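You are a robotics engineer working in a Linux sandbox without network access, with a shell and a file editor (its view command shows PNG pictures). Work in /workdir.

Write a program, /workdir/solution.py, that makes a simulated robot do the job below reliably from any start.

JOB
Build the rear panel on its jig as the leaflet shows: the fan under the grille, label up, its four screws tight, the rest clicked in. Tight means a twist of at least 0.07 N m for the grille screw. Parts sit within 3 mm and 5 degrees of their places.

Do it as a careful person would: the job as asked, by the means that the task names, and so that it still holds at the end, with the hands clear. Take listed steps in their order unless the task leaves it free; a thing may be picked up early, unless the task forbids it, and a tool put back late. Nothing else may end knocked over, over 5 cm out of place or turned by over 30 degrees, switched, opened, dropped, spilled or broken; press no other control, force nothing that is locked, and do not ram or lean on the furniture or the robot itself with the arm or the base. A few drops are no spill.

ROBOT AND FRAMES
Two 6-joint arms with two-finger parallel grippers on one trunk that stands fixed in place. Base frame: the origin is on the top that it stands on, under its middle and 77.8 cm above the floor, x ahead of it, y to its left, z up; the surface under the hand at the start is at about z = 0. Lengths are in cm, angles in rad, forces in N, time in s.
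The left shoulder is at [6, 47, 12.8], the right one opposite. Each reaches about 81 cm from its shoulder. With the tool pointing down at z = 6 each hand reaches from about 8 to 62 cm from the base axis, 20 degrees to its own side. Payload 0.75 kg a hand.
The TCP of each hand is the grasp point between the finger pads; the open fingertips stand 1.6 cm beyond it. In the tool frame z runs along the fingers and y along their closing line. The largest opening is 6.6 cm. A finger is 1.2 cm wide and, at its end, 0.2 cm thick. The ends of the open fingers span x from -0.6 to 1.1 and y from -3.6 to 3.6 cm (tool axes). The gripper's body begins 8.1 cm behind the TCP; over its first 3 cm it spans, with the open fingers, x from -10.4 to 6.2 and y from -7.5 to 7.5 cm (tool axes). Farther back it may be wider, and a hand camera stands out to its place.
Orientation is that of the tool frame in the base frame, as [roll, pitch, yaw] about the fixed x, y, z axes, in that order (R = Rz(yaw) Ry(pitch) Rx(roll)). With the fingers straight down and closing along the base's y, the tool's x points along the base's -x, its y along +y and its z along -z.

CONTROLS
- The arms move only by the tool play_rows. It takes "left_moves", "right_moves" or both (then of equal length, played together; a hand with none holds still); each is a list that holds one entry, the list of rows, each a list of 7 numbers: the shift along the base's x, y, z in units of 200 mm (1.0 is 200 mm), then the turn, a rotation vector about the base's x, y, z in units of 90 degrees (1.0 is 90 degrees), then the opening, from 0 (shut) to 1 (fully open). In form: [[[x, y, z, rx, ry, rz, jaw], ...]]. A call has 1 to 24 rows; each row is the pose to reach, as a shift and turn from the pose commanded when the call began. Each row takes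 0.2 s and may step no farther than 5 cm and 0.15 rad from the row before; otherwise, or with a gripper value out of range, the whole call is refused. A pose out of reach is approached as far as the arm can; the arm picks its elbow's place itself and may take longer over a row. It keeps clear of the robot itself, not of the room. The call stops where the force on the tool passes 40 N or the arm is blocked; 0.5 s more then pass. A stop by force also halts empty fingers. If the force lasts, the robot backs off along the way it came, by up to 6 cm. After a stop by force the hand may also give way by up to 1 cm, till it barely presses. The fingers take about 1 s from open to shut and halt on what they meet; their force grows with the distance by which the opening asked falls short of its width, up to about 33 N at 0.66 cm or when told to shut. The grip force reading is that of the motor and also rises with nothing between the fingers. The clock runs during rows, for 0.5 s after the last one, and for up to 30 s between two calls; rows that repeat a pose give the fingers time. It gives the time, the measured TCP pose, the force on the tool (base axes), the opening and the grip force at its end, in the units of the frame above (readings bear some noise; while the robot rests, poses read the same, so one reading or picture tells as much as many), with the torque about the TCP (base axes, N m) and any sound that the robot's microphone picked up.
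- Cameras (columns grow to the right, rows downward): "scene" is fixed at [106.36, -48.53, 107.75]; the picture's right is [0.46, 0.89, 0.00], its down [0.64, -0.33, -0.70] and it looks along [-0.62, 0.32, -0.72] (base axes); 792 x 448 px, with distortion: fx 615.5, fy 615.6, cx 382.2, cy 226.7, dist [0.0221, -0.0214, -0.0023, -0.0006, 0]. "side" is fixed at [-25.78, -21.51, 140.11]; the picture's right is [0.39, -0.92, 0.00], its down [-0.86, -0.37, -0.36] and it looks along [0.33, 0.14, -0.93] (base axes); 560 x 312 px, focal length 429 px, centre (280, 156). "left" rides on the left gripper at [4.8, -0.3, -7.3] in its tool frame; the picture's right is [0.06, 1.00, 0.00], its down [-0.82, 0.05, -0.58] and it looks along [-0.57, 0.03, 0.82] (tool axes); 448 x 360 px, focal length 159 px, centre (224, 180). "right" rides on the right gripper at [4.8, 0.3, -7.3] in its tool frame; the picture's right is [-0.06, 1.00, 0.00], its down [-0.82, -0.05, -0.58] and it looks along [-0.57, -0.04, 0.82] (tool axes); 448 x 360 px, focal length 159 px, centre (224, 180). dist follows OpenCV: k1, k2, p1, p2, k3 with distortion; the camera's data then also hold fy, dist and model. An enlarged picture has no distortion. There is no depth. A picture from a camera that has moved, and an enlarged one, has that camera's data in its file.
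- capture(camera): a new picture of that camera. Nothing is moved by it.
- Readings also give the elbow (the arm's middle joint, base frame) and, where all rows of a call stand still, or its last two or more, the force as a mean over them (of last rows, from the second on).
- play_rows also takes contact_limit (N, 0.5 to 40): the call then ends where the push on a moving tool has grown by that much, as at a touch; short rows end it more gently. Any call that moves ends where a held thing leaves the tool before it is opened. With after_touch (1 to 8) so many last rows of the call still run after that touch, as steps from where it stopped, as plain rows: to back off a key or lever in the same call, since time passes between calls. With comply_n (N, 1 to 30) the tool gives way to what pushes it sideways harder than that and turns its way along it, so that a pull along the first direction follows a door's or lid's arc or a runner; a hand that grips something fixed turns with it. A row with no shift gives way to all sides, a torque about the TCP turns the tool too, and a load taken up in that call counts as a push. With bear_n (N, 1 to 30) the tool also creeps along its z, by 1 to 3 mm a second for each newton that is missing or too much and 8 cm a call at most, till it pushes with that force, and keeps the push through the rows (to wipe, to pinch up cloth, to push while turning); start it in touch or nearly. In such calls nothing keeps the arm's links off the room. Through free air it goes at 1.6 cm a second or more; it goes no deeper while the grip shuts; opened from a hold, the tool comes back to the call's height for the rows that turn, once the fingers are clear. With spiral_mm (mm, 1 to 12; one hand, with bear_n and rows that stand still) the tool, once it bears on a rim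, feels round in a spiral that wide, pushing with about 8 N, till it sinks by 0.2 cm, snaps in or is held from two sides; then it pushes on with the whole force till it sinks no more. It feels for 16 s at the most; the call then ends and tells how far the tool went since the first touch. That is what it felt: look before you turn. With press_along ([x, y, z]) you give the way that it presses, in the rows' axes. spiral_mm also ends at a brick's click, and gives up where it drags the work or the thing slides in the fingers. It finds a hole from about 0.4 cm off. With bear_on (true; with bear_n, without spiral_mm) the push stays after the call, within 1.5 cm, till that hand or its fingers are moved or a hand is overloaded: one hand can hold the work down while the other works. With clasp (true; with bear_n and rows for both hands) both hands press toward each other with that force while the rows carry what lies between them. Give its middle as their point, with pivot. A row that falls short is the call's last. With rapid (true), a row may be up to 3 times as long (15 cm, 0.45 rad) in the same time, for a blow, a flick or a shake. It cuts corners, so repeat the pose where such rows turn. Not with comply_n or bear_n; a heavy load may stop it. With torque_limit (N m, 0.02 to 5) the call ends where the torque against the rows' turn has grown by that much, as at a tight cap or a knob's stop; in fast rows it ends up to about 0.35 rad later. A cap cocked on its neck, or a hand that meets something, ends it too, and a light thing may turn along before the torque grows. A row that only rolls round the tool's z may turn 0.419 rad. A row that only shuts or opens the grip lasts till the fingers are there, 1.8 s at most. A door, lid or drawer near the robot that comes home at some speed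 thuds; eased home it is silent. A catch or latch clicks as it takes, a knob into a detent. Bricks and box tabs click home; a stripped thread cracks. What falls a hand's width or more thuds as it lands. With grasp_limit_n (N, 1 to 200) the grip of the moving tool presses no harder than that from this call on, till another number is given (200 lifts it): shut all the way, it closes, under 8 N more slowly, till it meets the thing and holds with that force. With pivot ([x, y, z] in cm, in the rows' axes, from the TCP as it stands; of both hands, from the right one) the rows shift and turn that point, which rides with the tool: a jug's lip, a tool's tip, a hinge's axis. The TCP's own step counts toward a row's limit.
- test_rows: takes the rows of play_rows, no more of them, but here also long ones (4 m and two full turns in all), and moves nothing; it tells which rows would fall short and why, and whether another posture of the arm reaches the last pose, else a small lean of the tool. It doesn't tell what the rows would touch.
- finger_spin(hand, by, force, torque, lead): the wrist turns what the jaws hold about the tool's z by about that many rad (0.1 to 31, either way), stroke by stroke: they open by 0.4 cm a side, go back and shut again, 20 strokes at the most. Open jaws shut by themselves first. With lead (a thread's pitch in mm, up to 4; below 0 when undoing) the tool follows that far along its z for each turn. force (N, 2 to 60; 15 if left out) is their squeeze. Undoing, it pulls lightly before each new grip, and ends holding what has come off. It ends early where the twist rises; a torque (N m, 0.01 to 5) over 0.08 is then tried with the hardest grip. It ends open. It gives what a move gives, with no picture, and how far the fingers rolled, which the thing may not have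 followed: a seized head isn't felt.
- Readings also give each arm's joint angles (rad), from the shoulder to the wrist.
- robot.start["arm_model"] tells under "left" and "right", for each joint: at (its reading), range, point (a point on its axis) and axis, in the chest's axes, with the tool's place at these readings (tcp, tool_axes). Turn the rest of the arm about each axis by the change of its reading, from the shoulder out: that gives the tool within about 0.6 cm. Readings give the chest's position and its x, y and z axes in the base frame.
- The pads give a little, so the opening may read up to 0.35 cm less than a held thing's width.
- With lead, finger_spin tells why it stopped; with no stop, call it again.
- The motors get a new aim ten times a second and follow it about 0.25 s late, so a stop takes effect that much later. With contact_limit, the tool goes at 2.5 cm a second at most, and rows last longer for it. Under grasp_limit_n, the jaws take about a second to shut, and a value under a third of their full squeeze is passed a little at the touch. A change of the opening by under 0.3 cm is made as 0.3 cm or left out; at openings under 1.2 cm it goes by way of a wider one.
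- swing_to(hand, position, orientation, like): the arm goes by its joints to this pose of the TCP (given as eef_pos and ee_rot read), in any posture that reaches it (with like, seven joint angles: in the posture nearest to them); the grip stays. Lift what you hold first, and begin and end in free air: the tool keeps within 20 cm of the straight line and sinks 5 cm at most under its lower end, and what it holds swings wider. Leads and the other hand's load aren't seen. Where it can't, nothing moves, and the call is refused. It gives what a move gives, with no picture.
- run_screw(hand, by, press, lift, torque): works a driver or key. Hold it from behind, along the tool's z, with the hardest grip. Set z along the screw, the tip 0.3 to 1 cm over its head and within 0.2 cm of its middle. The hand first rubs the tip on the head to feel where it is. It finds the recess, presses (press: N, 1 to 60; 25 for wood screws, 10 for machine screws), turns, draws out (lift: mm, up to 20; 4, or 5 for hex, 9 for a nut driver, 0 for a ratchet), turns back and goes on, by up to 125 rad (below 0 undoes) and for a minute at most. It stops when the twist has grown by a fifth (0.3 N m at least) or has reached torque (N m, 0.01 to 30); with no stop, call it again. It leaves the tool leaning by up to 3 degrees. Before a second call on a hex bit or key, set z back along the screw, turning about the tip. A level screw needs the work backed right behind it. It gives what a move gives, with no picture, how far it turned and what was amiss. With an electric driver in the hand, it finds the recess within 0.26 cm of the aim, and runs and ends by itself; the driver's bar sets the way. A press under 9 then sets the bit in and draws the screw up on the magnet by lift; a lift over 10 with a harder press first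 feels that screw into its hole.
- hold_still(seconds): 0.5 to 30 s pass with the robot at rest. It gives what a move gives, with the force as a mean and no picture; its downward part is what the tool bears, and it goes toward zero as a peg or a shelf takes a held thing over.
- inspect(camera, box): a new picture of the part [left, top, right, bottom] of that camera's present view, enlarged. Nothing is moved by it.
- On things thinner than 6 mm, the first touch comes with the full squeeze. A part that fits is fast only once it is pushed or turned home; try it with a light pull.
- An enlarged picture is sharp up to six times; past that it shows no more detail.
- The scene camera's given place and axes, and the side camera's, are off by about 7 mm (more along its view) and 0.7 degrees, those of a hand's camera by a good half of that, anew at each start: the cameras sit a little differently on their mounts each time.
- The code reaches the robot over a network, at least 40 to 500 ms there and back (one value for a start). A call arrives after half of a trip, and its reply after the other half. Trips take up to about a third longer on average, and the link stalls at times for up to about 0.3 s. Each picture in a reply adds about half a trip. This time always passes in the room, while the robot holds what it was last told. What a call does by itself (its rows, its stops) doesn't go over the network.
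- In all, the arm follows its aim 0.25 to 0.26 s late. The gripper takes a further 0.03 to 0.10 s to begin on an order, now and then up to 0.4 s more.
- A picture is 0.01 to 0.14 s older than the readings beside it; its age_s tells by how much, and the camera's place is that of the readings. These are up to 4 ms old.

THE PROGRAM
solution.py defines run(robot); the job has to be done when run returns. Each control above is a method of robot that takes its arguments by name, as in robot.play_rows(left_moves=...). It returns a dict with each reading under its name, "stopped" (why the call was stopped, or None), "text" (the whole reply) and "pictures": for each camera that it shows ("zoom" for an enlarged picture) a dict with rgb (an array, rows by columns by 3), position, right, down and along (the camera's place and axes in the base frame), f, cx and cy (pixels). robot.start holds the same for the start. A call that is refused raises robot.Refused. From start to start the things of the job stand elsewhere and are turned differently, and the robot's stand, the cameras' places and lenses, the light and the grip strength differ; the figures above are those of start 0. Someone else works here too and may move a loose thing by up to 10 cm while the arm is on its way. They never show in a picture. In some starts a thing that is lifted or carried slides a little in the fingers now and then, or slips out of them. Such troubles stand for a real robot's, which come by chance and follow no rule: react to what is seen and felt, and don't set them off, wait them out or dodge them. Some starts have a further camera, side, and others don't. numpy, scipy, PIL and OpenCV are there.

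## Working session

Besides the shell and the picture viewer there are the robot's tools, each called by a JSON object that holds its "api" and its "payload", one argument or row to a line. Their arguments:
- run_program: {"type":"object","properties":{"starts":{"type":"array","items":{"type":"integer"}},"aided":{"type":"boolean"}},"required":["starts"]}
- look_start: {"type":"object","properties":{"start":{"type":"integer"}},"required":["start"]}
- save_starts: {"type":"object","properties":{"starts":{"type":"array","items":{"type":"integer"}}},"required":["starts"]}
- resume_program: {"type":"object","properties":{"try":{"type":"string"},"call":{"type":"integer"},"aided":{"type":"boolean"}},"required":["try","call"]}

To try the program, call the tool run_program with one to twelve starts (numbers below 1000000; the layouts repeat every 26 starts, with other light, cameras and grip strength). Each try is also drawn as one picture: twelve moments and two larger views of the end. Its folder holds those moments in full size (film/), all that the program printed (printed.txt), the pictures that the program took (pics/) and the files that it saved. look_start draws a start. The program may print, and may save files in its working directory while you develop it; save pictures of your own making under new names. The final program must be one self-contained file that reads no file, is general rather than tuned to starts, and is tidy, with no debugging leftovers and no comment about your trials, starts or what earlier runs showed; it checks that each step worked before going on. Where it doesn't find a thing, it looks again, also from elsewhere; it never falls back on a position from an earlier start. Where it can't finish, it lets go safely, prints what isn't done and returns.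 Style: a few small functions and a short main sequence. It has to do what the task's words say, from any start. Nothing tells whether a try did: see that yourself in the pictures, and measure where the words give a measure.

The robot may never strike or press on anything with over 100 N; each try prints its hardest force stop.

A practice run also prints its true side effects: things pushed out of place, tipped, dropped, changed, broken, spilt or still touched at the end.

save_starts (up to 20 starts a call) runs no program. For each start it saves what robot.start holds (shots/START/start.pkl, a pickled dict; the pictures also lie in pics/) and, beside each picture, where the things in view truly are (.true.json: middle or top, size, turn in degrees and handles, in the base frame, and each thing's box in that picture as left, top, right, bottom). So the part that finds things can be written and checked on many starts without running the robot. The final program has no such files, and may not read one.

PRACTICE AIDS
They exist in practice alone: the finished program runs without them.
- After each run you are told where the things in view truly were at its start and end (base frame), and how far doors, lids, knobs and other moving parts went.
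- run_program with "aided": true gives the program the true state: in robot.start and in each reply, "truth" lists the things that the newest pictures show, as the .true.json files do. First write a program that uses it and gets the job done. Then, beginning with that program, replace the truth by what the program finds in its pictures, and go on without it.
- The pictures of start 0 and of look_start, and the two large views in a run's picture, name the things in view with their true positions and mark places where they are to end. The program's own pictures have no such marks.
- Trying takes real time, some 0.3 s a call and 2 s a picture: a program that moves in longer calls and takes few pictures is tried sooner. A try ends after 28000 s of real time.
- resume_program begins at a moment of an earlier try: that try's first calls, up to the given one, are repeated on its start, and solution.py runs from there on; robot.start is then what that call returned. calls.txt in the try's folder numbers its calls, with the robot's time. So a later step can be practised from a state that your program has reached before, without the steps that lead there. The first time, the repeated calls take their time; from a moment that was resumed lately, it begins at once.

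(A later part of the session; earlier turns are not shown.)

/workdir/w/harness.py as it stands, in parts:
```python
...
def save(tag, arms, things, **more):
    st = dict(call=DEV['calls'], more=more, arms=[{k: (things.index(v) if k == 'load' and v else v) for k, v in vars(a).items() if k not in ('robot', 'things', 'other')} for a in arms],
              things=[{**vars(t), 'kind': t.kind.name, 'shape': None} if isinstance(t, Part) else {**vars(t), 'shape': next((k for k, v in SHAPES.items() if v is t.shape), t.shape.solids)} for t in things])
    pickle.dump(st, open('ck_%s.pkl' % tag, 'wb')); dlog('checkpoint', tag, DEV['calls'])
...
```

```bash
cd /workdir && cat src/g_kinds.py src/h_find.py src/i_plan.py
```

```text
# ---------------------------------------------------------------- the parts and how they are held

ROUND, TUMBLING = range(0, 360, 20), range(-180, 180, 6)


def pinch(height, width, bearing=0, y=0):
    """Where the fingers may close on a part: a frame whose y is their closing line, and the width there."""
    return pose((0, y, height)) @ spin(Z, bearing), width


class Kind:
    """A sort of part.

    seats are its places in the frame of the mounted panel; so far above them is its entry. It looks
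    the same when turned by its twins, and may lie on the bench in its rests. grips are tool poses in its
    frame: at each pinch, so deep in the fingers, at each of the leans. It is fitted by the first pinches,
    at leans within a range. A print (points, 1 for light or -1 for dark, step) shows how it is turned.
    """

    def __init__(self, name, shape, seats, entry, pinches, twins=(0, 180), rests=(), leans=range(-60, 61, 10),
                 fitting=(2, -20, 20), depth=(0, 0, 0.5), print_=None):
        self.name, self.shape, self.seats, self.entry, self.print = name, shape, seats, entry, print_
        self.twins = np.array([spin(Z, angle) for angle in twins])
        self.rests = [pose(-apply(T, shape.middle) * (1, 1, 0) - apply(T, shape.points)[:, 2].min() * Z) @ T
                      for T in (pose(), *rests)]
        low, high = shape.points.min(0), shape.points.max(0)
        grid = np.array(list(product(*(np.linspace(a, b, 2 + int((b - a) / 2.5)) for a, b in zip(low, high)))))
        self.skin = grid if len(grid) > 8 else shape.points[ConvexHull(shape.points).vertices]
        count, least, most = fitting
        self.grips, self.widths, self.fitting = map(np.array, zip(*(
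            (frame @ spin(Z, flip) @ spin(Y, lean) @ DOWN @ pose(depth - TIP), width,
             0.12 * abs(lean - (least + most) / 2) if i < count and least <= lean <= most else np.inf)
            for (i, (frame, width)), flip, lean in product(enumerate(pinches), (0, 180), leans))))


def dots(spots, length, width, z):
    return np.array([(x + a * length, y + b * width, z) for x, y in spots for a in (-0.5, 0, 0.5) for b in (-0.5, 0, 0.5)])


FANS = Kind('fan', FAN, [pose((FAN_X, 0, -2.5))], 1.2, [pinch(1.9, 6), pinch(1.9, 6, 90)], (0,), fitting=(2, -30, 30),
            print_=(dots([(-0.73, 0.39), (0.73, 0.39)], 0.06, 0.18, 2.52), -1, 90))
PANELS = Kind('panel', PANEL, [pose()], 0.9, [pinch(0.95, 0.15, 0, y) for y in (-4.925, 4.925)], (0,))
SCREWS = Kind('screw', SCREW, [pose((x, y, -0.35)) for x, y in SCREW_HOLES], 0.55, [pinch(1.02, 0.9)], ROUND,
              [spin(Y, 75), spin(Y, 110), spin(Y, 180)], TUMBLING, (1, -48, -30), (-0.1, 0, 0.28))
ROCKERS = Kind('rocker', ROCKER, [pose((-14, 2.1, SHEET - 1.3))], 1.3,
               [pinch(1.45, 2.19, 90), pinch(1.45, 1.55), (pose(Z) @ spin(X, 90), 2), (pose(Z) @ spin(X, -90), 2)], (0,),
               [spin(X, 82), spin(X, -82)], TUMBLING, depth=(0, 0, 0.3))
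INLETS = Kind('inlet', INLET, [pose((-14, -2, SHEET - 1.8))], 1.8, [pinch(2.4, 2.4), pinch(2.4, 3.1, 90)], (0,),
              print_=(dots([(-0.7, -0.2), (0, 0.2), (0.7, -0.2)], 0.15, 0.2, 2.3), 1, 180))
PORT_BLANKS = Kind('port blank', PORT_BLANK, [pose((2.2, -2.1, SHEET - 0.58))], 0.58, [pinch(1.5, 0.56)])
GROMMETS = Kind('grommet', GROMMET, [pose((x, 2.4, SHEET - 0.7)) for x in (0, 4.4)], 0.7, [pinch(1.3, 2.3)], ROUND)
SLOT_BLANKS = Kind('slot blank', SLOT_BLANK, [pose((x, 0, SHEET - 0.58)) @ spin(Z, 90) for x in SLOT_XS], 0.58, [pinch(1.5, 0.47)])
KINDS = FANS, PANELS, SCREWS, ROCKERS, INLETS, PORT_BLANKS, GROMMETS, SLOT_BLANKS        # in the leaflet's order


class Part(Thing):
    def __init__(self, kind, T):
        super().__init__(kind.shape, T)
        self.kind, self.home = kind, False

    def middle(self):
        return apply(self.T, self.shape.middle)


def parts(things, kind):
    return [thing for thing in things if isinstance(thing, Part) and thing.kind is kind]


# ---------------------------------------------------------------- finding the parts

ON_BENCH = (0.2, 0.2, 0.08, 0.01, 0.01, 0.07)        # how far a guess at a lying part may be off
CELL = 0.25
SURVEY = [(x, y) for y in (52, 32, 12, -8, -28, -44) for x in (4, 22, 40, 56)[::1 if y in (52, 12, -28) else -1]
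          if np.hypot(x - 6, abs(y) - 47) > 12 and (x < 50 or y > 20)]


def cells(*ranges):
    return np.stack(np.meshgrid(*(np.arange(low, high, CELL) for low, high in ranges), 0, indexing='ij'), -1)[:, :, 0]


BENCH = cells((-8, 74), (-56, 66))


def ground(things, points):
    """The height of what a part at these points lies on: the bench or the jig's plate."""
    jig = next(thing for thing in things if thing.shape is JIG)
    return 1.0 * (abs(apply(inv(jig.T), points)[..., :2]) < (18.1, 6.3)).all(-1)


def open_pixels(view, things, margin):
    """Where neither the fingers nor known things are in the picture."""
    covers = [(shape.solids, T) for shape, T in view.blockers[:1]] + [(thing.cover, thing.T) for thing in things]
    return 1 - cv2.dilate(np.max([view.silhouette(*cover) for cover in covers], 0), np.ones((margin, margin)))


def chart(views, things):
    """For each cell of the bench: how surely something unknown lies there, and whether it was seen."""
    points = BENCH + (0.4 + ground(things, BENCH))[..., None] * Z
    found, seen = np.zeros((2,) + BENCH.shape[:2])
    for view in views:
        u, v = np.moveaxis(view.project(points).astype(np.float32), -1, 0)
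        free, far = open_pixels(view, things, 5), norm(points - view.T[:3, 3], axis=2)
        weight = (far < 2 * view.T[2, 3]) / far ** 4
        found += weight * cv2.remap(free & view.foreign(), u, v, cv2.INTER_NEAREST)
        seen += weight * cv2.remap(free, u, v, cv2.INTER_NEAREST)
    return found / (seen + 1e-8), seen > 0


def footprint(views, things, length, width, turn=16):
    """The pose of the rectangle, lying roughly along y, whose outline shows best on the bench."""
    found, seen = chart(views, things)
    filled, matches = (np.where(found > 0.85, 1, -1) * seen).astype(np.float32), []
    for yaw in range(-90 - turn, turn - 89, 2):
        outside = (abs(apply(spin(Z, -yaw), cells(*[(-24, 24.1)] * 2))[..., :2]) - (length / 2, width / 2)).max(-1)
        outline = -np.sign(outside) * (abs(outside) < 0.8)
        match = cv2.filter2D(filled, -1, outline / abs(outline).sum(), borderType=cv2.BORDER_CONSTANT)
        matches.append((match.max(), pose(BENCH.reshape(-1, 3)[match.argmax()]) @ spin(Z, yaw)))
    match, T = max(matches, key=lambda pair: pair[0])
    return T if match > 0.25 else None


def blobs(views, things):
    """The middle and size of each unknown thing on the bench, the plainest first."""
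    found = cv2.GaussianBlur(chart(views, things)[0], (0, 0), 1)
    count, labels = cv2.connectedComponents((found > 0.3).astype(np.uint8))
    seen = [(BENCH[labels == i], found[labels == i].max()) for i in range(1, count)]
    seen.sort(key=lambda blob: (-np.digitize(blob[1], (0.45, 0.62)), heading(blob[0].mean(0)) * -1))
    sizes = [norm(np.ptp(points, axis=0)) for points, _ in seen]
    return [(points.mean(0), size) for (points, _), size in zip(seen, sizes) if 0.3 < size < 22][:30]


def patches(view, free):
    """The filled outlines of the unknown things that lie wholly in the picture."""
    mask = cv2.morphologyEx(free & view.foreign(), cv2.MORPH_CLOSE, np.ones((5, 5)))
    mask = cv2.morphologyEx(mask, cv2.MORPH_OPEN, np.ones((3, 3)))
    for outline in cv2.findContours(mask, cv2.RETR_EXTERNAL, cv2.CHAIN_APPROX_SIMPLE)[0]:
        if cv2.contourArea(outline) > 80 and outline.min() > 0 and (outline < np.array(mask.shape[::-1]) - 1).all():
            yield cv2.drawContours(np.zeros_like(mask), [outline], -1, 1, -1) & free


def centre(mask):
    moments = cv2.moments(mask, True)
    return np.array([moments['m10'], moments['m01']]) / max(moments['m00'], 1)


def outline_of(view, kind, T):
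    """A part's silhouette. The rim of a screw mirrors the bench, so that is left out."""
    return view.silhouette([solid * ((0.82, 0.82, 1) if kind is SCREWS else 1) for solid in kind.shape.solids], T)


def overlap(view, patch, free, kind, T):
    """How well the part's silhouette covers the patch, once it is shifted on its level onto it."""
    height = apply(T, kind.shape.middle)[2]
    for _ in range(3):
        drawn = outline_of(view, kind, T) & free
        shift = np.diff(view.on_level([centre(drawn), centre(patch)], height), axis=0)[0]
        T = pose(shift * drawn.any()) @ T
    return cv2.countNonZero(drawn & patch) / max(cv2.countNonZero(drawn | patch), 1), T


def refine(view, patch, free, kind, T):
    """A better pose, and how sure it is: for a screw by its outline, for the others by their edges too."""
    if kind is SCREWS:
        tries = [overlap(view, patch, free, kind, nudge(T, np.r_[[0] * 5, turn])) for turn in np.linspace(-0.1, 0.1, 7)]
        return *max(tries, key=lambda pair: pair[0]), kind
    fit = seek(view, kind.shape, T, ON_BENCH)
    return (overlap(view, patch, free, kind, fit.T)[0] + fit.share) / 2, fit.T, kind


def identify(view, patch, free, kinds, things):
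    """How sure, at what pose and of which kind the part is that explains a patch best."""
    height = ground(things, view.on_level(centre(patch), 1.4))
    spot, guesses, tried = pose((*view.on_level(centre(patch), height + 0.8)[:2], height)), [], []
    for kind in kinds:
        for rest in kind.rests:
            if 0.4 < (outline_of(view, kind, spot @ rest) & free).sum() / patch.sum() < 2.5:
                guesses += [(*overlap(view, patch, free, kind, spot @ spin(Z, yaw) @ rest), kind) for yaw in range(0, 360, 10)]
    guesses.sort(key=lambda guess: -guess[0])
    for cover, T, kind in guesses:
        alike = [norm(between(T @ twin, other)[3:]) < 0.6 for k, other in tried if k is kind for twin in kind.twins]
        if cover > max(guesses[0][0] - 0.15, 0.5) and len(tried) < 10 and not any(alike):
            tried.append((kind, T))
    return max([(0, None, None)] + [refine(view, patch, free, kind, T) for kind, T in tried], key=lambda result: result[0])


def facing(view, kind, T):
    """Of the turns that leave a part's outline as it is, the one that its print shows."""
    if kind.print is None:
        return T
    points, tone, step = kind.print
    return max((T @ spin(Z, turn) for turn in range(0, 360, step)),
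               key=lambda turned: tone * view.colours(view.project(apply(turned, points))[None]).mean())


def look_at(arms, point, distance, slant, size=None):
    """A view of a point from about that slant, by the arm that is handier; None if neither gets there."""
    ways = np.array(list(product(range(0, 360, 30), (0, 15, 30, 45))))
    poses = [sight(point, *way, distance) for way in ways]
    costs = abs(ways[:, 1] - slant) / 10 + CHANCE.uniform(0, slant / 15, len(ways))
    for arm in sorted(arms, key=lambda arm: arm.sign * point[1] + 8 * arm.parked):
        view = view_from(arm, poses, None if size is None else point, size, costs)
        if view:
            return view
    return None


def tour(arms, spots, distance, slant):
    return list(filter(None, (look_at(arms, np.r_[spot[:2], 0], distance, slant) for spot in spots)))


def missing(things, kinds=KINDS):
    return [kind for kind in kinds if len(parts(things, kind)) < len(kind.seats)]


def find_panel(arms, things, guess, slant):
    view = guess is not None and look_at(arms, guess[:3, 3], 28, slant)
    if view:
        view.blockers += [(thing.shape, thing.T) for thing in things if thing.cover]
        fits = [seek(view, PANEL, guess @ spin(Z, flip), (0.5, 0.5, 0.05, 0.005, 0.005, 0.03)) for flip in (0, 180)]
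        best = max(fits, key=lambda fit: fit.share)
        if best.share > 0.55:
            things.append(Part(PANELS, best.T))


def examine(arms, things, point, size, slant):
    """Takes a close look at a spot, and notes the parts that it knows there."""
    view = look_at(arms, point + (0.5 + ground(things, point)) * Z, max(size + 8, 18), slant, size + 3.5)
    free = view and open_pixels(view, things, 9)
    for patch in patches(view, free) if view else []:
        sure, T, kind = identify(view, patch, free, [kind for kind in KINDS if kind is not PANELS], things)
        if sure > 0.62 and kind in missing(things):
            things.append(Part(kind, facing(view, kind, T)))


def find_parts(arms, things, views, slant, kinds=KINDS):
    if missing(things, [PANELS]):
        find_panel(arms, things, footprint(views, things, 33, 10, 44), slant)
    for point, size in blobs(views, things):
        known = any(thing.shape.distance(apply(inv(thing.T), point + 0.5 * Z)) < 0.3 for thing in things if isinstance(thing, Part))
        if missing(things, kinds) and not known:
            examine(arms, things, point, size, slant)


def search(arms, things, near, kinds=KINDS):
    """Looks for the missing parts: near a point, then farther round it, then from elsewhere."""
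    for reach, distance, slant in ((0, 28, 0), (24, 24, 15), (100, 30, 0), (100, 22, 30)):
        if missing(things, kinds):
            spots = [near] + [spot for spot in SURVEY if norm(spot - near[:2]) < reach]
            find_parts(arms, things, tour(arms, spots, distance, slant), slant, kinds)


def survey(arms, things, jig, unknown):
    """Finds the leaflet, the drivers' stand, the screw rest and all the parts."""
    views = tour(arms, SURVEY, 32, 0)
    charted = [*things, Thing(JIG, jig.T)]
    for shape, length, width, zone in ((LEAFLET, 42.5, 19, unknown[0]), (PANEL, 33, 10, None),
                                       (DRIVER_STAND, 20, 8, unknown[1]), (SCREW_REST, 11, 3, None)):
        T = footprint(views, charted, length, width)
        if T is not None:
            charted.append(Thing(shape, T))
            things[:] = [thing for thing in things if thing is not zone] + charted[-1:] * (shape is not PANEL)
    find_parts(arms, things, views, 0)
    search(arms, things, jig.T[:3, 3])
    things.remove(unknown[2])


# ---------------------------------------------------------------- planning the moves

HOVER, MOVE_COST = 3.0, 6


def gape(width):
    return min(width + 1.1, OPEN)


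def hold_costs(arm, part, places, grips, widths=None):
    """For each place and grip: how awkward that hold is, and which twin of the place suits it best.

    Only where the grips' widths are given is the hand checked against the things round it.
    """
    holds = part.kind.twins[:, None] @ grips
    up = np.einsum('pi,tgij->ptgj', places[:, 2, :3], holds[..., :3, :3])
    live = np.nonzero((up[..., 2] < -0.45) & (abs(up[..., 1]) < 0.3))
    tools = places[live[0]] @ holds[live[1:]]
    q = arm.joints(tools)
    cost = 1.7 * np.arccos(np.minimum(-tools[:, 2, 2], 1)) + 4 * np.maximum(abs(q[:, 2] - 1.7) - 0.7, 0) + 0.1 * abs(q[:, 5])
    cost[~((q > JOINT_LOW + (0, 0, 0.05, 0, 0.2, 0)) & (q < JOINT_HIGH - 0.05)).all(1)] = np.inf
    for width in [] if widths is None else set(widths):
        for poses, need in ((raised(tools, 0.25), 0.04), (raised(tools, HOVER), 0.3), (tools @ pose(-HOVER * Z), 0.3)):
            check = np.flatnonzero(np.isfinite(cost) & (widths[live[2]] == width))
            cost[check[arm.gaps(arm.joints(poses[check]), gape(width), 0.4, [part]) < need]] = np.inf
    costs = np.full(up.shape[:3], np.inf)
    costs[live] = cost
    return costs.min(1), costs.argmin(1)


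def free_spots(part, things):
    """A dozen places spread over the bench that have room for the part."""
    spots = np.array([(x, y, 0.0) for x in range(10, 47, 2) for y in range(-30, 31, 2)])
    room = np.min([t.shape.distance(apply(inv(t.T), spots + 0.4 * Z)) for t in things if t is not part], 0) - part.shape.radius
    merit, chosen = np.where(room > 2, 4 * np.minimum(room, 5) - abs(spots[:, 1]), -np.inf), []
    while len(chosen) < 12 and np.isfinite(merit.max()):
        chosen.append(spots[merit.argmax()])
        merit[norm(spots - chosen[-1], axis=1) < 7.5] = -np.inf
    return chosen


def cheapest(costs, direct):
    """The places and holds by which a part gets from place 0 to place 1, given each hold's cost at each place."""
    value = np.where(np.arange(len(costs)) == 1, 0, np.inf)
    for _ in range(4):
        onward = (costs + value[:, None]).min(0)
        value[2:] = MOVE_COST + (costs[2:] + onward).min(1)
    way, holds = [0], []
    while way[-1] != 1:
        totals = costs[way[-1]] + costs + value[:, None]
        totals[1] += 0 if direct or len(way) > 1 else np.inf
        if not np.isfinite(totals.min()):
            return None, None
        place, hold = np.unravel_index(totals.argmin(), totals.shape)
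        way, holds = way + [place], holds + [hold]
    return way, holds


def plan(arms, part, goal, direct, doubt):
    """The next move toward the goal: straight there, or to a spot from which that is easier.

    Gives the arm, its grip, the part's pose at both ends and whether that is the goal. With doubt,
    after a failure, it may choose otherwise than before.
    """
    kind = part.kind
    places = np.array([part.T, goal] + [pose(spot) @ spin(Z, yaw) @ rest for spot in free_spots(part, arms[0].things)
                                        for yaw in range(0, 360, 30) for rest in kind.rests])
    costs, twins = np.concatenate([hold_costs(arm, part, places, kind.grips) for arm in arms], 2)
    extra = CHANCE.uniform(0, 2 * doubt, costs.shape)
    extra[1] += np.tile(kind.fitting, 2)
    extra[2:] += (places[2:, 2, 2:3] < -0.1) * 3
    checked = set()
    while True:
        way, holds = cheapest(costs + extra, direct)
        if not way:
            raise Trouble('no way to move the ' + kind.name)
        if checked >= set(way):
            arm, grip = divmod(holds[0], len(kind.grips))
            ends = [places[place] @ kind.twins[int(twins[place, holds[0]])] for place in way[:2]]
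            return arms[arm], grip, *ends, way[1] == 1
        fresh = list(set(way) - checked)
        costs[fresh], twins[fresh] = np.concatenate([hold_costs(arm, part, places[fresh], kind.grips, kind.widths) for arm in arms], 2)
        checked |= set(fresh)
```

```bash
cd /workdir && cat w/harness.py; cat w/j_handle_old.py; cat exp/s1.py; ls exp w; cat build.sh
```

```text
# ================================================================ DEV HARNESS (not in the final file)
import pickle, time, os, traceback
from PIL import Image
np.set_printoptions(precision=2, suppress=True, linewidth=200)
DEV = dict(n=0, calls=0, log=open('dev.txt', 'w'), truth={}, views=[], fits=[], replies=[], t0=time.time())
def dlog(*a): print('[%d]' % DEV['calls'], *a, file=DEV['log'], flush=True)
def say(*a): print('[%d]' % DEV['calls'], *a); dlog(*a)
def extra(text): return ' | '.join(t for t in text.split('\n') if not t.startswith(('left_', 'right_', 'chest', 'time', 'pictures')) and 'joints allow' not in t and 'stops so far' not in t and t)
class Spy:
    def __init__(s, robot): s.r = robot; s.start = robot.start; s.Refused = robot.Refused; s.take(robot.start)
    def take(s, r):
        if r.get('truth') is not None: DEV['truth'] = r['truth']; note_truth()
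        if 'left_ft_force' in r: DEV['force'] = {k: r[k + '_ft_force'] for k in ('left', 'right')}
    def __getattr__(s, name):
        def call(**k):
            DEV['calls'] += 1
            r = getattr(s.r, name)(**k); s.take(r); DEV['last'] = r
            if name not in ('capture', 'inspect', 'test_rows'):
                DEV['replies'].append(dict({k: v for k, v in r.items() if k not in ('pictures', 'text', 'truth')}, call=DEV['calls']))
                side = k.get('hand') or ('left' if 'left_moves' in k else 'right')
                dlog(name, side, {a: (len(b[0]) if a.endswith('moves') else np.round(b, 2).tolist() if not isinstance(b, str) else b) for a, b in k.items()}, 't', r.get('time'), r[side + '_eef_pos'], 'F', r[side + '_ft_force'], 'w', r[side + '_gripper_width'], r[side + '_grasp_force'], r['stopped'] or '', extra(r['text']))
            elif name == 'test_rows': dlog(name, extra(r['text']))
            return r
        return call
def draw(view, items, tag, k=1):
    im = cv2.resize((255 * (view.rgb / 255.) ** .75).astype(np.uint8), None, fx=k, fy=k)
    for (sh, T), col in zip(items, [(255, 0, 0), (255, 255, 0), (0, 255, 255)] * 20):
        P, _ = sh.visible_edges(view, T, 3); uv = ((view.project(apply(T, P)) + .5) * k).astype(int); im[uv[:, 1], uv[:, 0]] = col
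    im = np.ascontiguousarray(im[::-1, ::-1]); cv2.putText(im, '%d %s' % (DEV['calls'], tag), (2, 12), 0, .45, (255, 255, 0), 1)
    os.makedirs('dbg', exist_ok=True); DEV['n'] += 1
    Image.fromarray(im).save('dbg/%04d_%03d_%s.jpg' % (DEV['calls'], DEV['n'] % 1000, tag.split()[0]), quality=92)
def shape_name(sh): return next((k.lower() for k, v in globals().items() if v is sh and k.isupper()), 'x')
_seek = seek
def seek(view, shape, guess, *a, **k):
    f = _seek(view, shape, guess, *a, **k); d = between(guess, f.T); d[3:] *= 57.3
    dlog('fit', shape_name(shape), 'share %.2f' % f.share, 'moved', d, 'at', f.T[:3, 3])
    if DEV.get('quiet'): return f
    DEV['fits'].append(dict(view=len(DEV['views']) - 1, shape=shape_name(shape), guess=guess, args=a, T=f.T, share=f.share, blockers=[(shape_name(s), T) for s, T in view.blockers]))
    draw(view, [(shape, f.T)], '%s %.2f' % (shape_name(shape), f.share))
    return f
_look = Arm.look
def _look2(s, *a, **k):
    v = _look(s, *a, **k)
    DEV['views'].append(dict(call=DEV['calls'], side=s.side, rgb=v.rgb, f=v.f, cx=v.centre[0] + .5, cy=v.centre[1] + .5, T=v.T, tool=s.tool(), w=s.opening, q=s.q, pic=camera_pose(list(DEV['last']['pictures'].values())[0]), tag=DEV.get('tag'), truth=DEV['truth']))
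    return v
Arm.look = _look2
BY_NAME = {k.name: k for k in KINDS}
SHAPES = {k: v for k, v in globals().items() if isinstance(v, Shape)}
def save(tag, arms, things, **more):
    st = dict(call=DEV['calls'], more=more, arms=[{k: (things.index(v) if k == 'load' and v else v) for k, v in vars(a).items() if k not in ('robot', 'things', 'other')} for a in arms],
              things=[{**vars(t), 'kind': t.kind.name, 'shape': None} if isinstance(t, Part) else {**vars(t), 'shape': next((k for k, v in SHAPES.items() if v is t.shape), t.shape.solids)} for t in things])
    pickle.dump(st, open('ck_%s.pkl' % tag, 'wb')); dlog('checkpoint', tag, DEV['calls'])
def restore(robot, run, tag):
    import glob
    st = pickle.load(open(glob.glob('/workdir/runs/%s_*/ck_%s.pkl' % (run, tag))[0], 'rb')); DEV['calls'] = st['call']; things = []; arms = []
    for d in st['things']:
        t = Part(BY_NAME[d['kind']], None) if 'kind' in d else Thing(SHAPES[d['shape']] if isinstance(d['shape'], str) else Shape(d['shape']), None)
        vars(t).update({k: v for k, v in d.items() if k not in ('kind', 'shape') and not (k == 'cover' and 'kind' in d)}); things.append(t)
    things[:3] = robot_things()
    for d in st['arms']:
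        a = Arm.__new__(Arm); vars(a).update(d, robot=robot, things=things); a.load = None if d['load'] is None else things[d['load']]; arms.append(a)
    arms[0].other, arms[1].other = arms[::-1]
    DEV['more'] = st['more']
    return arms, things, next(t for t in things if t.shape is JIG)
NAMES = {'exhaust fan': 'fan', 'rear panel': 'panel', 'grille screw': 'screw', 'power inlet': 'inlet', 'snap-in rocker': 'rocker', 'grommet': 'grommet', 'port blank': 'port blank', 'slot blank': 'slot blank'}
def true_part(t):
    k = BY_NAME[NAMES[t['name']]]; R = spin(Z, t['yaw'] + 90 * (k is SLOT_BLANKS)) @ spin(X if k is ROCKERS else Y, t['tilt'])
    return Part(k, pose(t['centre']) @ R @ pose(-k.shape.middle))
def truth(name): return [(t['centre'], t['yaw'], t['tilt']) for t in DEV['truth'] if name in t['name'] and 'yaw' in t]
def snap(arm, tag, point=None, size=8):
    v = arm.look(apply(arm.tool(), TIP) if point is None else point, size); draw(v, [], tag); return v
def deg(d): return np.r_[d[:3], np.degrees(d[3:])]
def run(robot):
    try: experiment(Spy(robot))
    except Exception: print(traceback.format_exc()[-1200:])
    finally:
        pickle.dump(DEV['views'], open('views.pkl', 'wb')); pickle.dump(DEV['replies'], open('replies.pkl', 'wb')); pickle.dump(DEV['fits'], open('fits.pkl', 'wb')); print('real %.0f s, %d calls' % (time.time() - DEV['t0'], DEV['calls']))
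def relocate(part, off=(.68, .15, 0)):
    ts = [true_part(t) for t in DEV['truth'] if NAMES.get(t['name']) == part.kind.name and 'yaw' in t]
    part.T = pose(off) @ min(ts, key=lambda t: norm(t.T[:3, 3] - part.T[:3, 3])).T
def force(arm): return DEV['force'][arm.side]
_follow = Arm.follow
def _follow2(s, path, *a, **k):
    q0 = s.q; r = _follow(s, path, *a, **k); m = lambda v: (np.array(v) * 1000).round().astype(int).tolist()
    dlog('   follow want', m(path[-1] - q0), 'miss', m(path[-1] - s.q), 'aim-q', m(inverse(s.aim, s.sign) - s.q), 'tip miss', (between(s.tool() @ pose(TIP), s.tool(path[-1]) @ pose(TIP))[:3]).round(2))
    return r
Arm.follow = _follow2
def nearest_twin(part, T): return min(T @ part.kind.twins, key=lambda t: norm(between(t, part.T)[3:]))
def said(r): return extra(r['text'])
def of(things, k): return [t for t in things if getattr(t, 'kind', None) is k]

_identify = identify
def identify(view, patch, free, kinds, things):
    DEV['quiet'] = True; r = _identify(view, patch, free, kinds, things); DEV['quiet'] = False
    dlog('identify', '%.2f' % r[0], r[2] and (r[2].name, apply(r[1], r[2].shape.middle), r[1][:3, 2]), 'area', patch.sum())
    if r[2] or patch.sum() > 400:
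        v = View(dict(rgb=view.rgb.copy(), f=view.f, cx=view.centre[0] + .5, cy=view.centre[1] + .5), view.T, view.blockers)
        v.rgb[(cv2.dilate(patch, np.ones((3, 3))) - patch) > 0] = (0, 255, 255)
        draw(v, [(r[2].shape, r[1])] if r[2] else [], 'id %s %.2f' % (r[2] and r[2].name, r[0]))
    return r
def note_truth():
    for t in DEV['truth']:
        if t['name'] in NAMES and 'yaw' in t: DEV.setdefault('all', {})[t['name'], tuple(np.round(t['centre']))] = t
def compare(things):
    ts = [true_part(t) for t in DEV.get('all', {}).values()]; ps = [t for t in things if isinstance(t, Part)]; out = []
    pairs = [(p, min([t for t in ts if t.kind is p.kind] or [p], key=lambda t: norm(t.middle() - p.middle()))) for p in ps]
    off = np.median([p.middle() - t.middle() for p, t in pairs], 0)
    for p, t in pairs:
        d = norm(p.middle() - t.middle() - off); a = min(np.degrees(norm(between(p.T @ w, t.T)[3:])) for w in p.kind.twins)
        if p.kind is ROCKERS: a = min(a, np.degrees(norm(between(p.T, t.T @ spin(X, -164))[3:])))
        if d > .35 or a > 12: out.append('%s at %s off %.2f cm %.0f deg' % (p.kind.name, p.middle().round(1), d, a))
    return off, out


# ---------------------------------------------------------------- picking and carrying

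HOVER = 3.0


def tilt(T):
    """Degrees by which a tool leans from straight down."""
    return np.degrees(np.arccos(np.clip(-T[..., 2, 2], -1, 1)))


def gape(kind):
    return min(kind.width + 1.1, OPEN)


def hold_costs(arm, part, T, tilt_cost, usable=slice(None)):
    """For each grip: how awkward it is on the part at T, and the twin of T that suits it best."""
    kind, costs = part.kind, np.full((len(part.kind.twins), len(part.kind.grips)), np.inf)
    costs[:, usable] = 0
    tools = T @ kind.twins[:, None] @ kind.grips
    live = (costs == 0) & (tilt(tools) < 60)
    for poses in (raised(tools, HOVER), tools @ pose(-HOVER * Z), tools):
        q = arm.joints(poses[live])
        gaps = arm.gaps(q, gape(kind), 0.3, [part])
        live[live], q = (gaps > 0.04) & (q[:, 4] > 0.5), q[(gaps > 0.04) & (q[:, 4] > 0.5)]
    costs[:] = np.inf
    costs[live] = tilt(tools[live]) * tilt_cost + 3 * np.maximum(abs(q[:, 2] - 1.7) - 0.8, 0) + 0.1 * abs(q[:, 5])
    return costs.min(0), T @ kind.twins[costs.argmin(0)]


def best_move(arms, part, start, goal, tilt_cost):
    """The cheapest way to take the part from one pose to another: cost, arm, grip, both poses."""
    moves = []
    for arm in arms:
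        taking, starts = hold_costs(arm, part, start, 0.03)
        leaving, goals = hold_costs(arm, part, goal, tilt_cost, np.isfinite(taking))
        best = np.argmin(taking + leaving + part.kind.costs)
        moves.append((taking[best] + leaving[best] + part.kind.costs[best], arm, part.kind.grips[best], starts[best], goals[best]))
    return min(moves, key=lambda move: move[0])


def free_spots(part, things):
    """Places on the bench with room for the part, those that both arms reach first."""
    spots = np.array([(x, y, 0.0) for x in range(8, 48, 3) for y in range(-30, 31, 3)])
    others = [t for t in things if t is not part]
    room = np.min([t.shape.distance(apply(inv(t.T), spots + 0.4 * Z)) for t in others], 0) - part.shape.radius
    far = np.hypot(spots[:, 0] - 6, abs(spots[:, 1]) + 47)
    order = np.argsort(far - 4 * np.minimum(room, 4))
    return spots[order][room[order] > 1.5]


def plan(arms, part, goal):
    """The next move toward the goal: straight there, or to a spot from which that is easier."""
    direct = best_move(arms, part, part.T, goal, 0.12)
    best, total = direct, direct[0] - 6
    if total > -6:
        onward = {}
        for spot, rest, yaw in product(free_spots(part, arms[0].things)[:12:3], part.kind.rests, range(0, 360, 30)):
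            stage = pose(spot) @ spin(Z, yaw) @ rest
            first = best_move(arms, part, part.T, stage, 0.03)
            cost = first[0] + best_move(arms, part, stage, goal, 0.12)[0] if np.isfinite(first[0]) else np.inf
            best, total = (first, cost) if cost < total else (best, total)
    if not np.isfinite(best[0]):
        raise Trouble('no way to move the ' + part.kind.name)
    return (*best[1:], best is direct)


def watch(arm, part, size=None):
    """An enlarged view of the part, with what may stand in front of it."""
    view = arm.look(part.middle(), size or 2 * part.shape.radius + 1.5)
    view.blockers += [(t.shape, t.T) for t in arm.things if t is not part and norm(t.T[:2, 3] - part.T[:2, 3]) < 22]
    return view


def refit(arm, part):
    fit = seek(watch(arm, part), part.shape, part.T, (0.3, 0.3, 0.08, 0.01, 0.01, 0.08))
    part.T = fit.T
    return fit.share


def gauge(arm):
    """Measures how the load sits in the fingers."""
    part = arm.load
    part.T = arm.tool() @ arm.held
    view = watch(arm, part)
    fit = seek(view, part.shape, arm.tool() @ arm.held, (0.15, 0.08, 0.1, 0.04, 0.08, 0.04), arm.tool() @ pose(TIP - 0.5 * Z))
    part.T, arm.held = fit.T, inv(arm.tool()) @ fit.T
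    return fit.share


def pick(arm, part, grip):
    arm.jaw = gape(part.kind)
    arm.travel(part.T @ grip @ pose(-HOVER * Z))
    refit(arm, part)
    arm.settle(part.T @ grip @ pose(-1.8 * Z), 0.1)
    arm.slide(part.T @ grip, 0.2, learn=False)
    dlog('down', deg(between(part.T @ grip @ pose(TIP), arm.tool() @ pose(TIP))))
    arm.settle(part.T @ grip, 0.08)
    arm.grip(0)
    arm.load, arm.held = part, inv(arm.tool()) @ part.T
    arm.slide(raised(arm.tool(), HOVER))
    gauge(arm)


def hold_at(arm, T, tolerance=0.05):
    arm.settle(T @ inv(arm.held), tolerance, arm.held[:3, 3])


def let_go(arm):
    part = arm.load
    part.T = arm.tool() @ arm.held
    arm.grip(gape(part.kind))
    arm.load = None
    arm.slide(arm.tool() @ pose(-HOVER * Z))
def experiment(robot):
    unknown = unknown_things(); things = robot_things() + unknown
    arms = [Arm(robot, side, things) for side in ('left', 'right')]; wake(arms)
    DEV['tag'] = 'cal'; jig = calibrate(arms, things); save('cal', arms, things)
    DEV['tag'] = 'survey'; survey(arms, things, jig, unknown)
    for a in arms: park(a)
    save('s', arms, things)
    say('missing', [k.name for k in missing(things)], compare(things), [(shape_name(t.shape), t.T[:2, 3].round(1), round(heading(t.T[:3, 0]))) for t in things[3:] if not isinstance(t, Part)])
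exp:
e1.py
e10.py
e11.py
e12.py
e13.py
e14.py
e15.py
e16.py
e17.py
e18.py
e2.py
e3.py
e4.py
e5.py
e6.py
e7.py
e8.py
e9.py
s1.py

w:
__pycache__
ba1.py
ba2.py
cal1.pkl
cal1.py
cal5.pkl
dbg.py
dv.py
fing.py
fing2.py
fing3.py
fit0.py
fr1.py
fr2.py
harness.py
id.pkl
j_handle_old.py
kin1.pkl
kin1.py
layouts.pkl
lib0.py
lib1.py
m.png
m2.png
models0.py
mont.py
par1.pkl
par2.pkl
parts1.py
src_ctx4
sum.py
sum.txt
sv.py
t.py
t1.py
t10.py
t11.py
t12.py
t13.py
t2.py
t3.py
t4.py
t5.py
t6.py
t7.py
t8.py
t9.py
v1.py
v2.py
vis0.py
#!/bin/bash
# build.sh [experiment.py]: with an experiment adds the dev harness; without makes the final file
cd /workdir
if [ -n "$1" ]; then cat src/[a-z]_*.py w/harness.py $1 > solution.py; else cat src/[a-z]_*.py > solution.py; fi
python -m py_compile solution.py && wc -l solution.py
```

```bash
cd /workdir && for d in runs/053_*; do echo $d; grep identify $d/dev.txt | cut -c1-130; done; cat w/dbg.py w/sv.py; sed -n 1,40p w/sum.txt | cut -c1-220
```

```text
runs/053_start0
[121] identify 0.93 ('rocker', array([26.16, 34.82,  0.74]), array([-0.75, -0.64,  0.14])) area 10521
[123] identify 0.98 ('inlet', array([34.24, 45.33,  1.17]), array([ 0., -0.,  1.])) area 18856
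[125] identify 0.94 ('slot blank', array([22.59, 27.45,  0.78]), array([ 0., -0.,  1.])) area 13343
[127] identify 0.95 ('slot blank', array([41.29, 37.54,  0.77]), array([0., 0., 1.])) area 14157
[129] identify 0.92 ('slot blank', array([18.2, 15.5,  0.8]), array([0., 0., 1.])) area 13691
[131] identify 0.93 ('port blank', array([33.67, 25.56,  0.82]), array([-0.,  0.,  1.])) area 20544
[133] identify 0.95 ('slot blank', array([49.7 , 23.53,  0.79]), array([-0.,  0.,  1.])) area 12635
[139] identify 0.71 ('screw', array([33.33, -8.44,  0.7 ]), array([0., 0., 1.])) area 2102
[143] identify 0.85 ('screw', array([ 36.95, -18.78,   0.4 ]), array([-0.97, -0.03,  0.26])) area 2002
[145] identify 0.75 ('screw', array([  9.45, -14.46,   0.4 ]), array([0.9 , 0.36, 0.26])) area 1771
[147] identify 0.93 ('grommet', array([ 15.27, -29.88,   0.82]), array([-0.,  0.,  1.])) area 13574
[149] identify 0.91 ('grommet', array([ 23.6 , -46.91,   0.76]), array([0., 0., 1.])) area 13825
[155] identify 0.74 ('screw', array([29.69,  4.42,  1.7 ]), array([ 0.,  0., -1.])) area 757
[155] identify 0.77 ('screw', array([29.69,  7.81,  1.7 ]), array([ 0.,  0., -1.])) area 890
[181] identify 0.92 ('fan', array([15.68, -4.34,  1.34]), array([-0.,  0.,  1.])) area 35083
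runs/053_start18
[128] identify 0.00 None area 140
[131] identify 0.00 None area 159
[133] identify 0.91 ('rocker', array([16.04, 22.57,  0.8 ]), array([-0.5 , -0.86,  0.14])) area 11188
[135] identify 0.91 ('port blank', array([34.35, 41.12,  1.01]), array([-0.,  0.,  1.])) area 19636
[137] identify 0.91 ('slot blank', array([10.01,  9.86,  0.8 ]), array([-0.,  0.,  1.])) area 13222
[139] identify 0.94 ('fan', array([32.98, 30.42,  1.44]), array([-0., -0.,  1.])) area 26260
[141] identify 0.95 ('slot blank', array([30.54, 23.28,  0.9 ]), array([0., 0., 1.])) area 14725
[145] identify 0.96 ('slot blank', array([45.85, 33.24,  0.98]), array([-0., -0.,  1.])) area 12567
[147] identify 0.98 ('slot blank', array([56.18, 27.57,  0.99]), array([-0., -0.,  1.])) area 12125
[149] identify 0.70 ('screw', array([29.98,  7.54,  1.7 ]), array([ 0.,  0., -1.])) area 635
[149] identify 0.77 ('screw', array([29.99,  4.14,  1.7 ]), array([ 0.,  0., -1.])) area 839
[151] identify 0.97 ('inlet', array([14.79,  0.24,  1.2 ]), array([-0.,  0.,  1.])) area 17356
[155] identify 0.75 ('screw', array([34.58, -4.65,  0.4 ]), array([ 0.91, -0.33,  0.26])) area 2050
[157] identify 0.76 ('screw', array([15.58, -9.47,  0.4 ]), array([-0.93,  0.26,  0.26])) area 2149
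[159] identify 0.76 ('screw', array([ 19.17, -12.97,   0.4 ]), array([0.3 , 0.92, 0.26])) area 2240
[159] identify 0.00 None area 980
[161] identify 0.93 ('grommet', array([ 27.12, -34.33,   0.64]), array([0., 0., 1.])) area 13417
[163] identify 0.72 ('screw', array([  6.77, -13.89,   0.4 ]), array([-0.72,  0.65,  0.26])) area 1976
[165] identify 0.97 ('grommet', array([ 13.64, -31.03,   0.7 ]), array([0., 0., 1.])) area 14759
import sys,glob; sys.path.insert(0,'/workdir/w')
from PIL import Image
import numpy as np, cv2
run,cols=sys.argv[1],int(sys.argv[2]); k=float(sys.argv[3]); pat=sys.argv[4] if len(sys.argv)>4 else ''
lo,hi=(int(sys.argv[5]),int(sys.argv[6])) if len(sys.argv)>6 else (0,1e9)
import re
F=[f for f in sorted(glob.glob(f'/workdir/runs/{run}_*/dbg/*.jpg')) if re.search(pat,f.split('/')[-1]) and lo<=int(f.split('/')[-1][:4])<=hi]
ims=[cv2.resize(np.array(Image.open(f)),None,fx=k,fy=k,interpolation=cv2.INTER_AREA) for f in F[:48]]
H=max(i.shape[0] for i in ims);W=max(i.shape[1] for i in ims);o=np.zeros((H*((len(ims)+cols-1)//cols),W*cols,3),np.uint8)
for j,i in enumerate(ims):o[j//cols*H:j//cols*H+i.shape[0],j%cols*W:j%cols*W+i.shape[1]]=i
Image.fromarray(o).save('/workdir/w/m.png');print(len(F))
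import os,json,glob,sys;os.chdir('/tmp')
exec(open('/workdir/solution.py').read())
seek=_seek;np.set_printoptions(precision=2,suppress=True,linewidth=200)
def show(im,f='/workdir/w/m.png'): Image.fromarray(im).save(f)
def tile(ims,cols):
    H=max(i.shape[0] for i in ims);W=max(i.shape[1] for i in ims);o=np.zeros((H*((len(ims)+cols-1)//cols),W*cols,3),np.uint8)
    for k,i in enumerate(ims):o[k//cols*H:k//cols*H+i.shape[0],k%cols*W:k%cols*W+i.shape[1]]=i
    return o
def overlay(v,items,k=1,px=3,gamma=.75,crop=None):
    im=cv2.resize((255*(v.rgb/255.)**gamma).astype(np.uint8),None,fx=k,fy=k,interpolation=cv2.INTER_CUBIC);U=[]
    for (sh,T),col in zip(items,[(255,0,0),(255,255,0),(0,0,255),(255,0,255)]*9):
        P,_=sh.visible_edges(v,T,px);uv=((v.project(apply(T,P))+0.5)*k).astype(int);im[uv[:,1],uv[:,0]]=col;U.append(uv)
    if crop and len(U[0]):
        c=np.clip((U[0].min(0)+U[0].max(0))//2-crop//2,0,np.array(im.shape[1::-1])-crop);im=im[c[1]:c[1]+crop,c[0]:c[0]+crop]
    return np.ascontiguousarray(im[::-1,::-1])
def views(run): return pickle.load(open(glob.glob(f'/workdir/runs/{run}/views.pkl' if 'start' in run else f'/workdir/runs/{run}_*/views.pkl')[0],'rb'))
def mk(v): return View(v,v['T'],[(fingers(v['w'],0,5.9,9),v['tool'])])
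def plot(series,title='',W=260,H=200,ylim=None):
    im=np.full((H,W,3),255,np.uint8);xs=np.concatenate([s[0] for s in series]);ys=np.concatenate([s[1] for s in series])
    x0,x1=xs.min(),xs.max();y0,y1=ylim or (ys.min(),ys.max());X=lambda x:int(5+(x-x0)/(x1-x0+1e-9)*(W-10));Y=lambda y:int(H-5-(y-y0)/(y1-y0+1e-9)*(H-20))
    st=next(s for s in (.01,.02,.05,.1,.2,.5,1,2,5,10,20,50,100,1000) if (y1-y0)/s<8)
    for y in np.arange(np.ceil(y0/st)*st,y1,st): cv2.line(im,(0,Y(y)),(W,Y(y)),(200,200,200));cv2.putText(im,'%g'%round(y,3),(0,Y(y)),0,.35,(0,0,0))
    if x0<0<x1: cv2.line(im,(X(0),0),(X(0),H),(200,200,200))
    for x,y,c in series:
        for a,b in zip(x,y): cv2.circle(im,(X(a),Y(b)),1,dict(k=(0,0,0),b=(0,0,255),r=(255,0,0),g=(0,160,0))[c],-1)
    cv2.putText(im,title,(40,10),0,.4,(0,0,0));return im
===== 0 ['scene', 'right', 'left', 'side'] [35.98, 21.41, 22.73] [34.87, -6.2, 22.6] [106.36 -48.53 107.75] [6.0, 47.0, 0.0]
   cross screwdriver [34.5, -28.6, 10.1] -90.0 1 
   exhaust fan [15.1, -4.4, 1.3] -85.0 0 
   grille screw [26.7, -5.8, 1.4] -34.0 75 
   grille screw [32.8, -8.6, 0.7] 41.0 180 
   grille screw [36.3, -19.0, 0.4] 0.0 75 
   grommet [14.6, -30.0, 0.7] 161.0 0 
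   grommet [22.8, -46.9, 0.7] 113.0 0 
   port blank [33.0, 25.5, 0.9] -155.0 0 
   power inlet [33.5, 45.3, 1.3] 176.0 0 
   rear panel [40.4, 1.8, 0.8] -90.0 0 
   rear panel leaflet [59.3, -2.6, 13.3] -89.0 0 
   slot blank [17.6, 15.4, 0.9] -177.0 0 
   slot blank [21.9, 27.4, 0.9] -115.0 0 
   slot blank [40.6, 37.5, 0.9] 177.0 0 
   slot blank [49.0, 23.5, 0.9] -67.0 0 
   snap-in rocker [25.5, 34.8, 0.8] -49.0 82 
===== 1 ['scene', 'right', 'left', 'side'] [27.7, 39.48, 27.74] [39.57, -47.04, 20.46] [-13.66 -56.97  96.01] [6.0, 47.0, 0.0]
   electric cross screwdriver [34.4, -27.3, 15.9] -90.0 0 
   exhaust fan [8.3, 15.4, 1.3] -27.0 0 
   grille screw [11.7, -6.6, 0.4] -133.0 75 
   grille screw [15.2, -9.6, 0.4] -131.0 75 
   grille screw [4.7, -21.3, 0.4] -16.0 75 
   grommet [12.2, -15.3, 0.7] 167.0 0 
   grommet [25.5, -29.4, 0.7] 157.0 0 
   port blank [45.8, 38.3, 0.9] -70.0 0 
   power inlet [29.9, 48.1, 1.3] -120.0 0 
   rear panel [42.3, 10.1, 0.8] -86.0 0 
   slot blank [17.7, 31.5, 0.9] 57.0 0 
   slot blank [21.8, 52.3, 0.9] 44.0 0 
   slot blank [37.4, 34.0, 0.9] -176.0 0 
   slot blank [43.6, 56.5, 0.9] 78.0 0 
   snap-in rocker [6.3, 32.8, 0.8] 10.0 82 
   {'name': 'way bar (green end pushed in: it drives in; red: o', 'centre': [33.9, -27.3, 10.8], 'moves': 'slides', 'axis': [-1.0, 0.0, -0.01], 'now': 0.5, 'shut_open': [-0.5, 0.5]}
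===== 2 ['scene', 'right', 'left', 'side'] [32.06, 15.04, 22.72] [34.62, -7.65, 22.58] [-36.42 -67.37 112.93] [6.0, 47.0, 0.0]
   cross screwdriver [34.5, -28.6, 10.1] -90.0 1 
   exhaust fan [10.2, -1.2, 1.3] -179.0 0 
   grille screw [0.2, -12.2, 0.4] 9.0 75 
   grille screw [26.9, -4.4, 1.4] -161.0 75 
   grille screw [28.4, -8.6, 1.4] 108.0 75 
```

```bash
cd /workdir && python - <<'E'
import glob,cv2,numpy as np
from PIL import Image
F=[f for d in ('053_start0','053_start18') for f in sorted(glob.glob(f'runs/{d}/dbg/*id*')) if 138<int(f.split('/')[-1][:4])<164]
print(F)
ims=[np.array(Image.open(f)) for f in F]
o=np.zeros((360*((len(ims)+4)//5),448*5,3),np.uint8)
for j,i in enumerate(ims): o[j//5*360:j//5*360+360,j%5*448:j%5*448+448]=i
Image.fromarray(cv2.resize(o,None,fx=.8,fy=.8,interpolation=cv2.INTER_AREA)).save('w/m.png')
E
```

```text
['runs/053_start0/dbg/0139_010_id.jpg', 'runs/053_start0/dbg/0143_011_id.jpg', 'runs/053_start0/dbg/0145_012_id.jpg', 'runs/053_start0/dbg/0147_013_id.jpg', 'runs/053_start0/dbg/0149_014_id.jpg', 'runs/053_start0/dbg/0155_015_id.jpg', 'runs/053_start0/dbg/0155_016_id.jpg', 'runs/053_start18/dbg/0139_006_id.jpg', 'runs/053_start18/dbg/0141_007_id.jpg', 'runs/053_start18/dbg/0145_008_id.jpg', 'runs/053_start18/dbg/0147_009_id.jpg', 'runs/053_start18/dbg/0149_010_id.jpg', 'runs/053_start18/dbg/0149_011_id.jpg', 'runs/053_start18/dbg/0151_012_id.jpg', 'runs/053_start18/dbg/0155_013_id.jpg', 'runs/053_start18/dbg/0157_014_id.jpg', 'runs/053_start18/dbg/0159_015_id.jpg', 'runs/053_start18/dbg/0159_016_id.jpg', 'runs/053_start18/dbg/0161_017_id.jpg', 'runs/053_start18/dbg/0163_018_id.jpg']
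```

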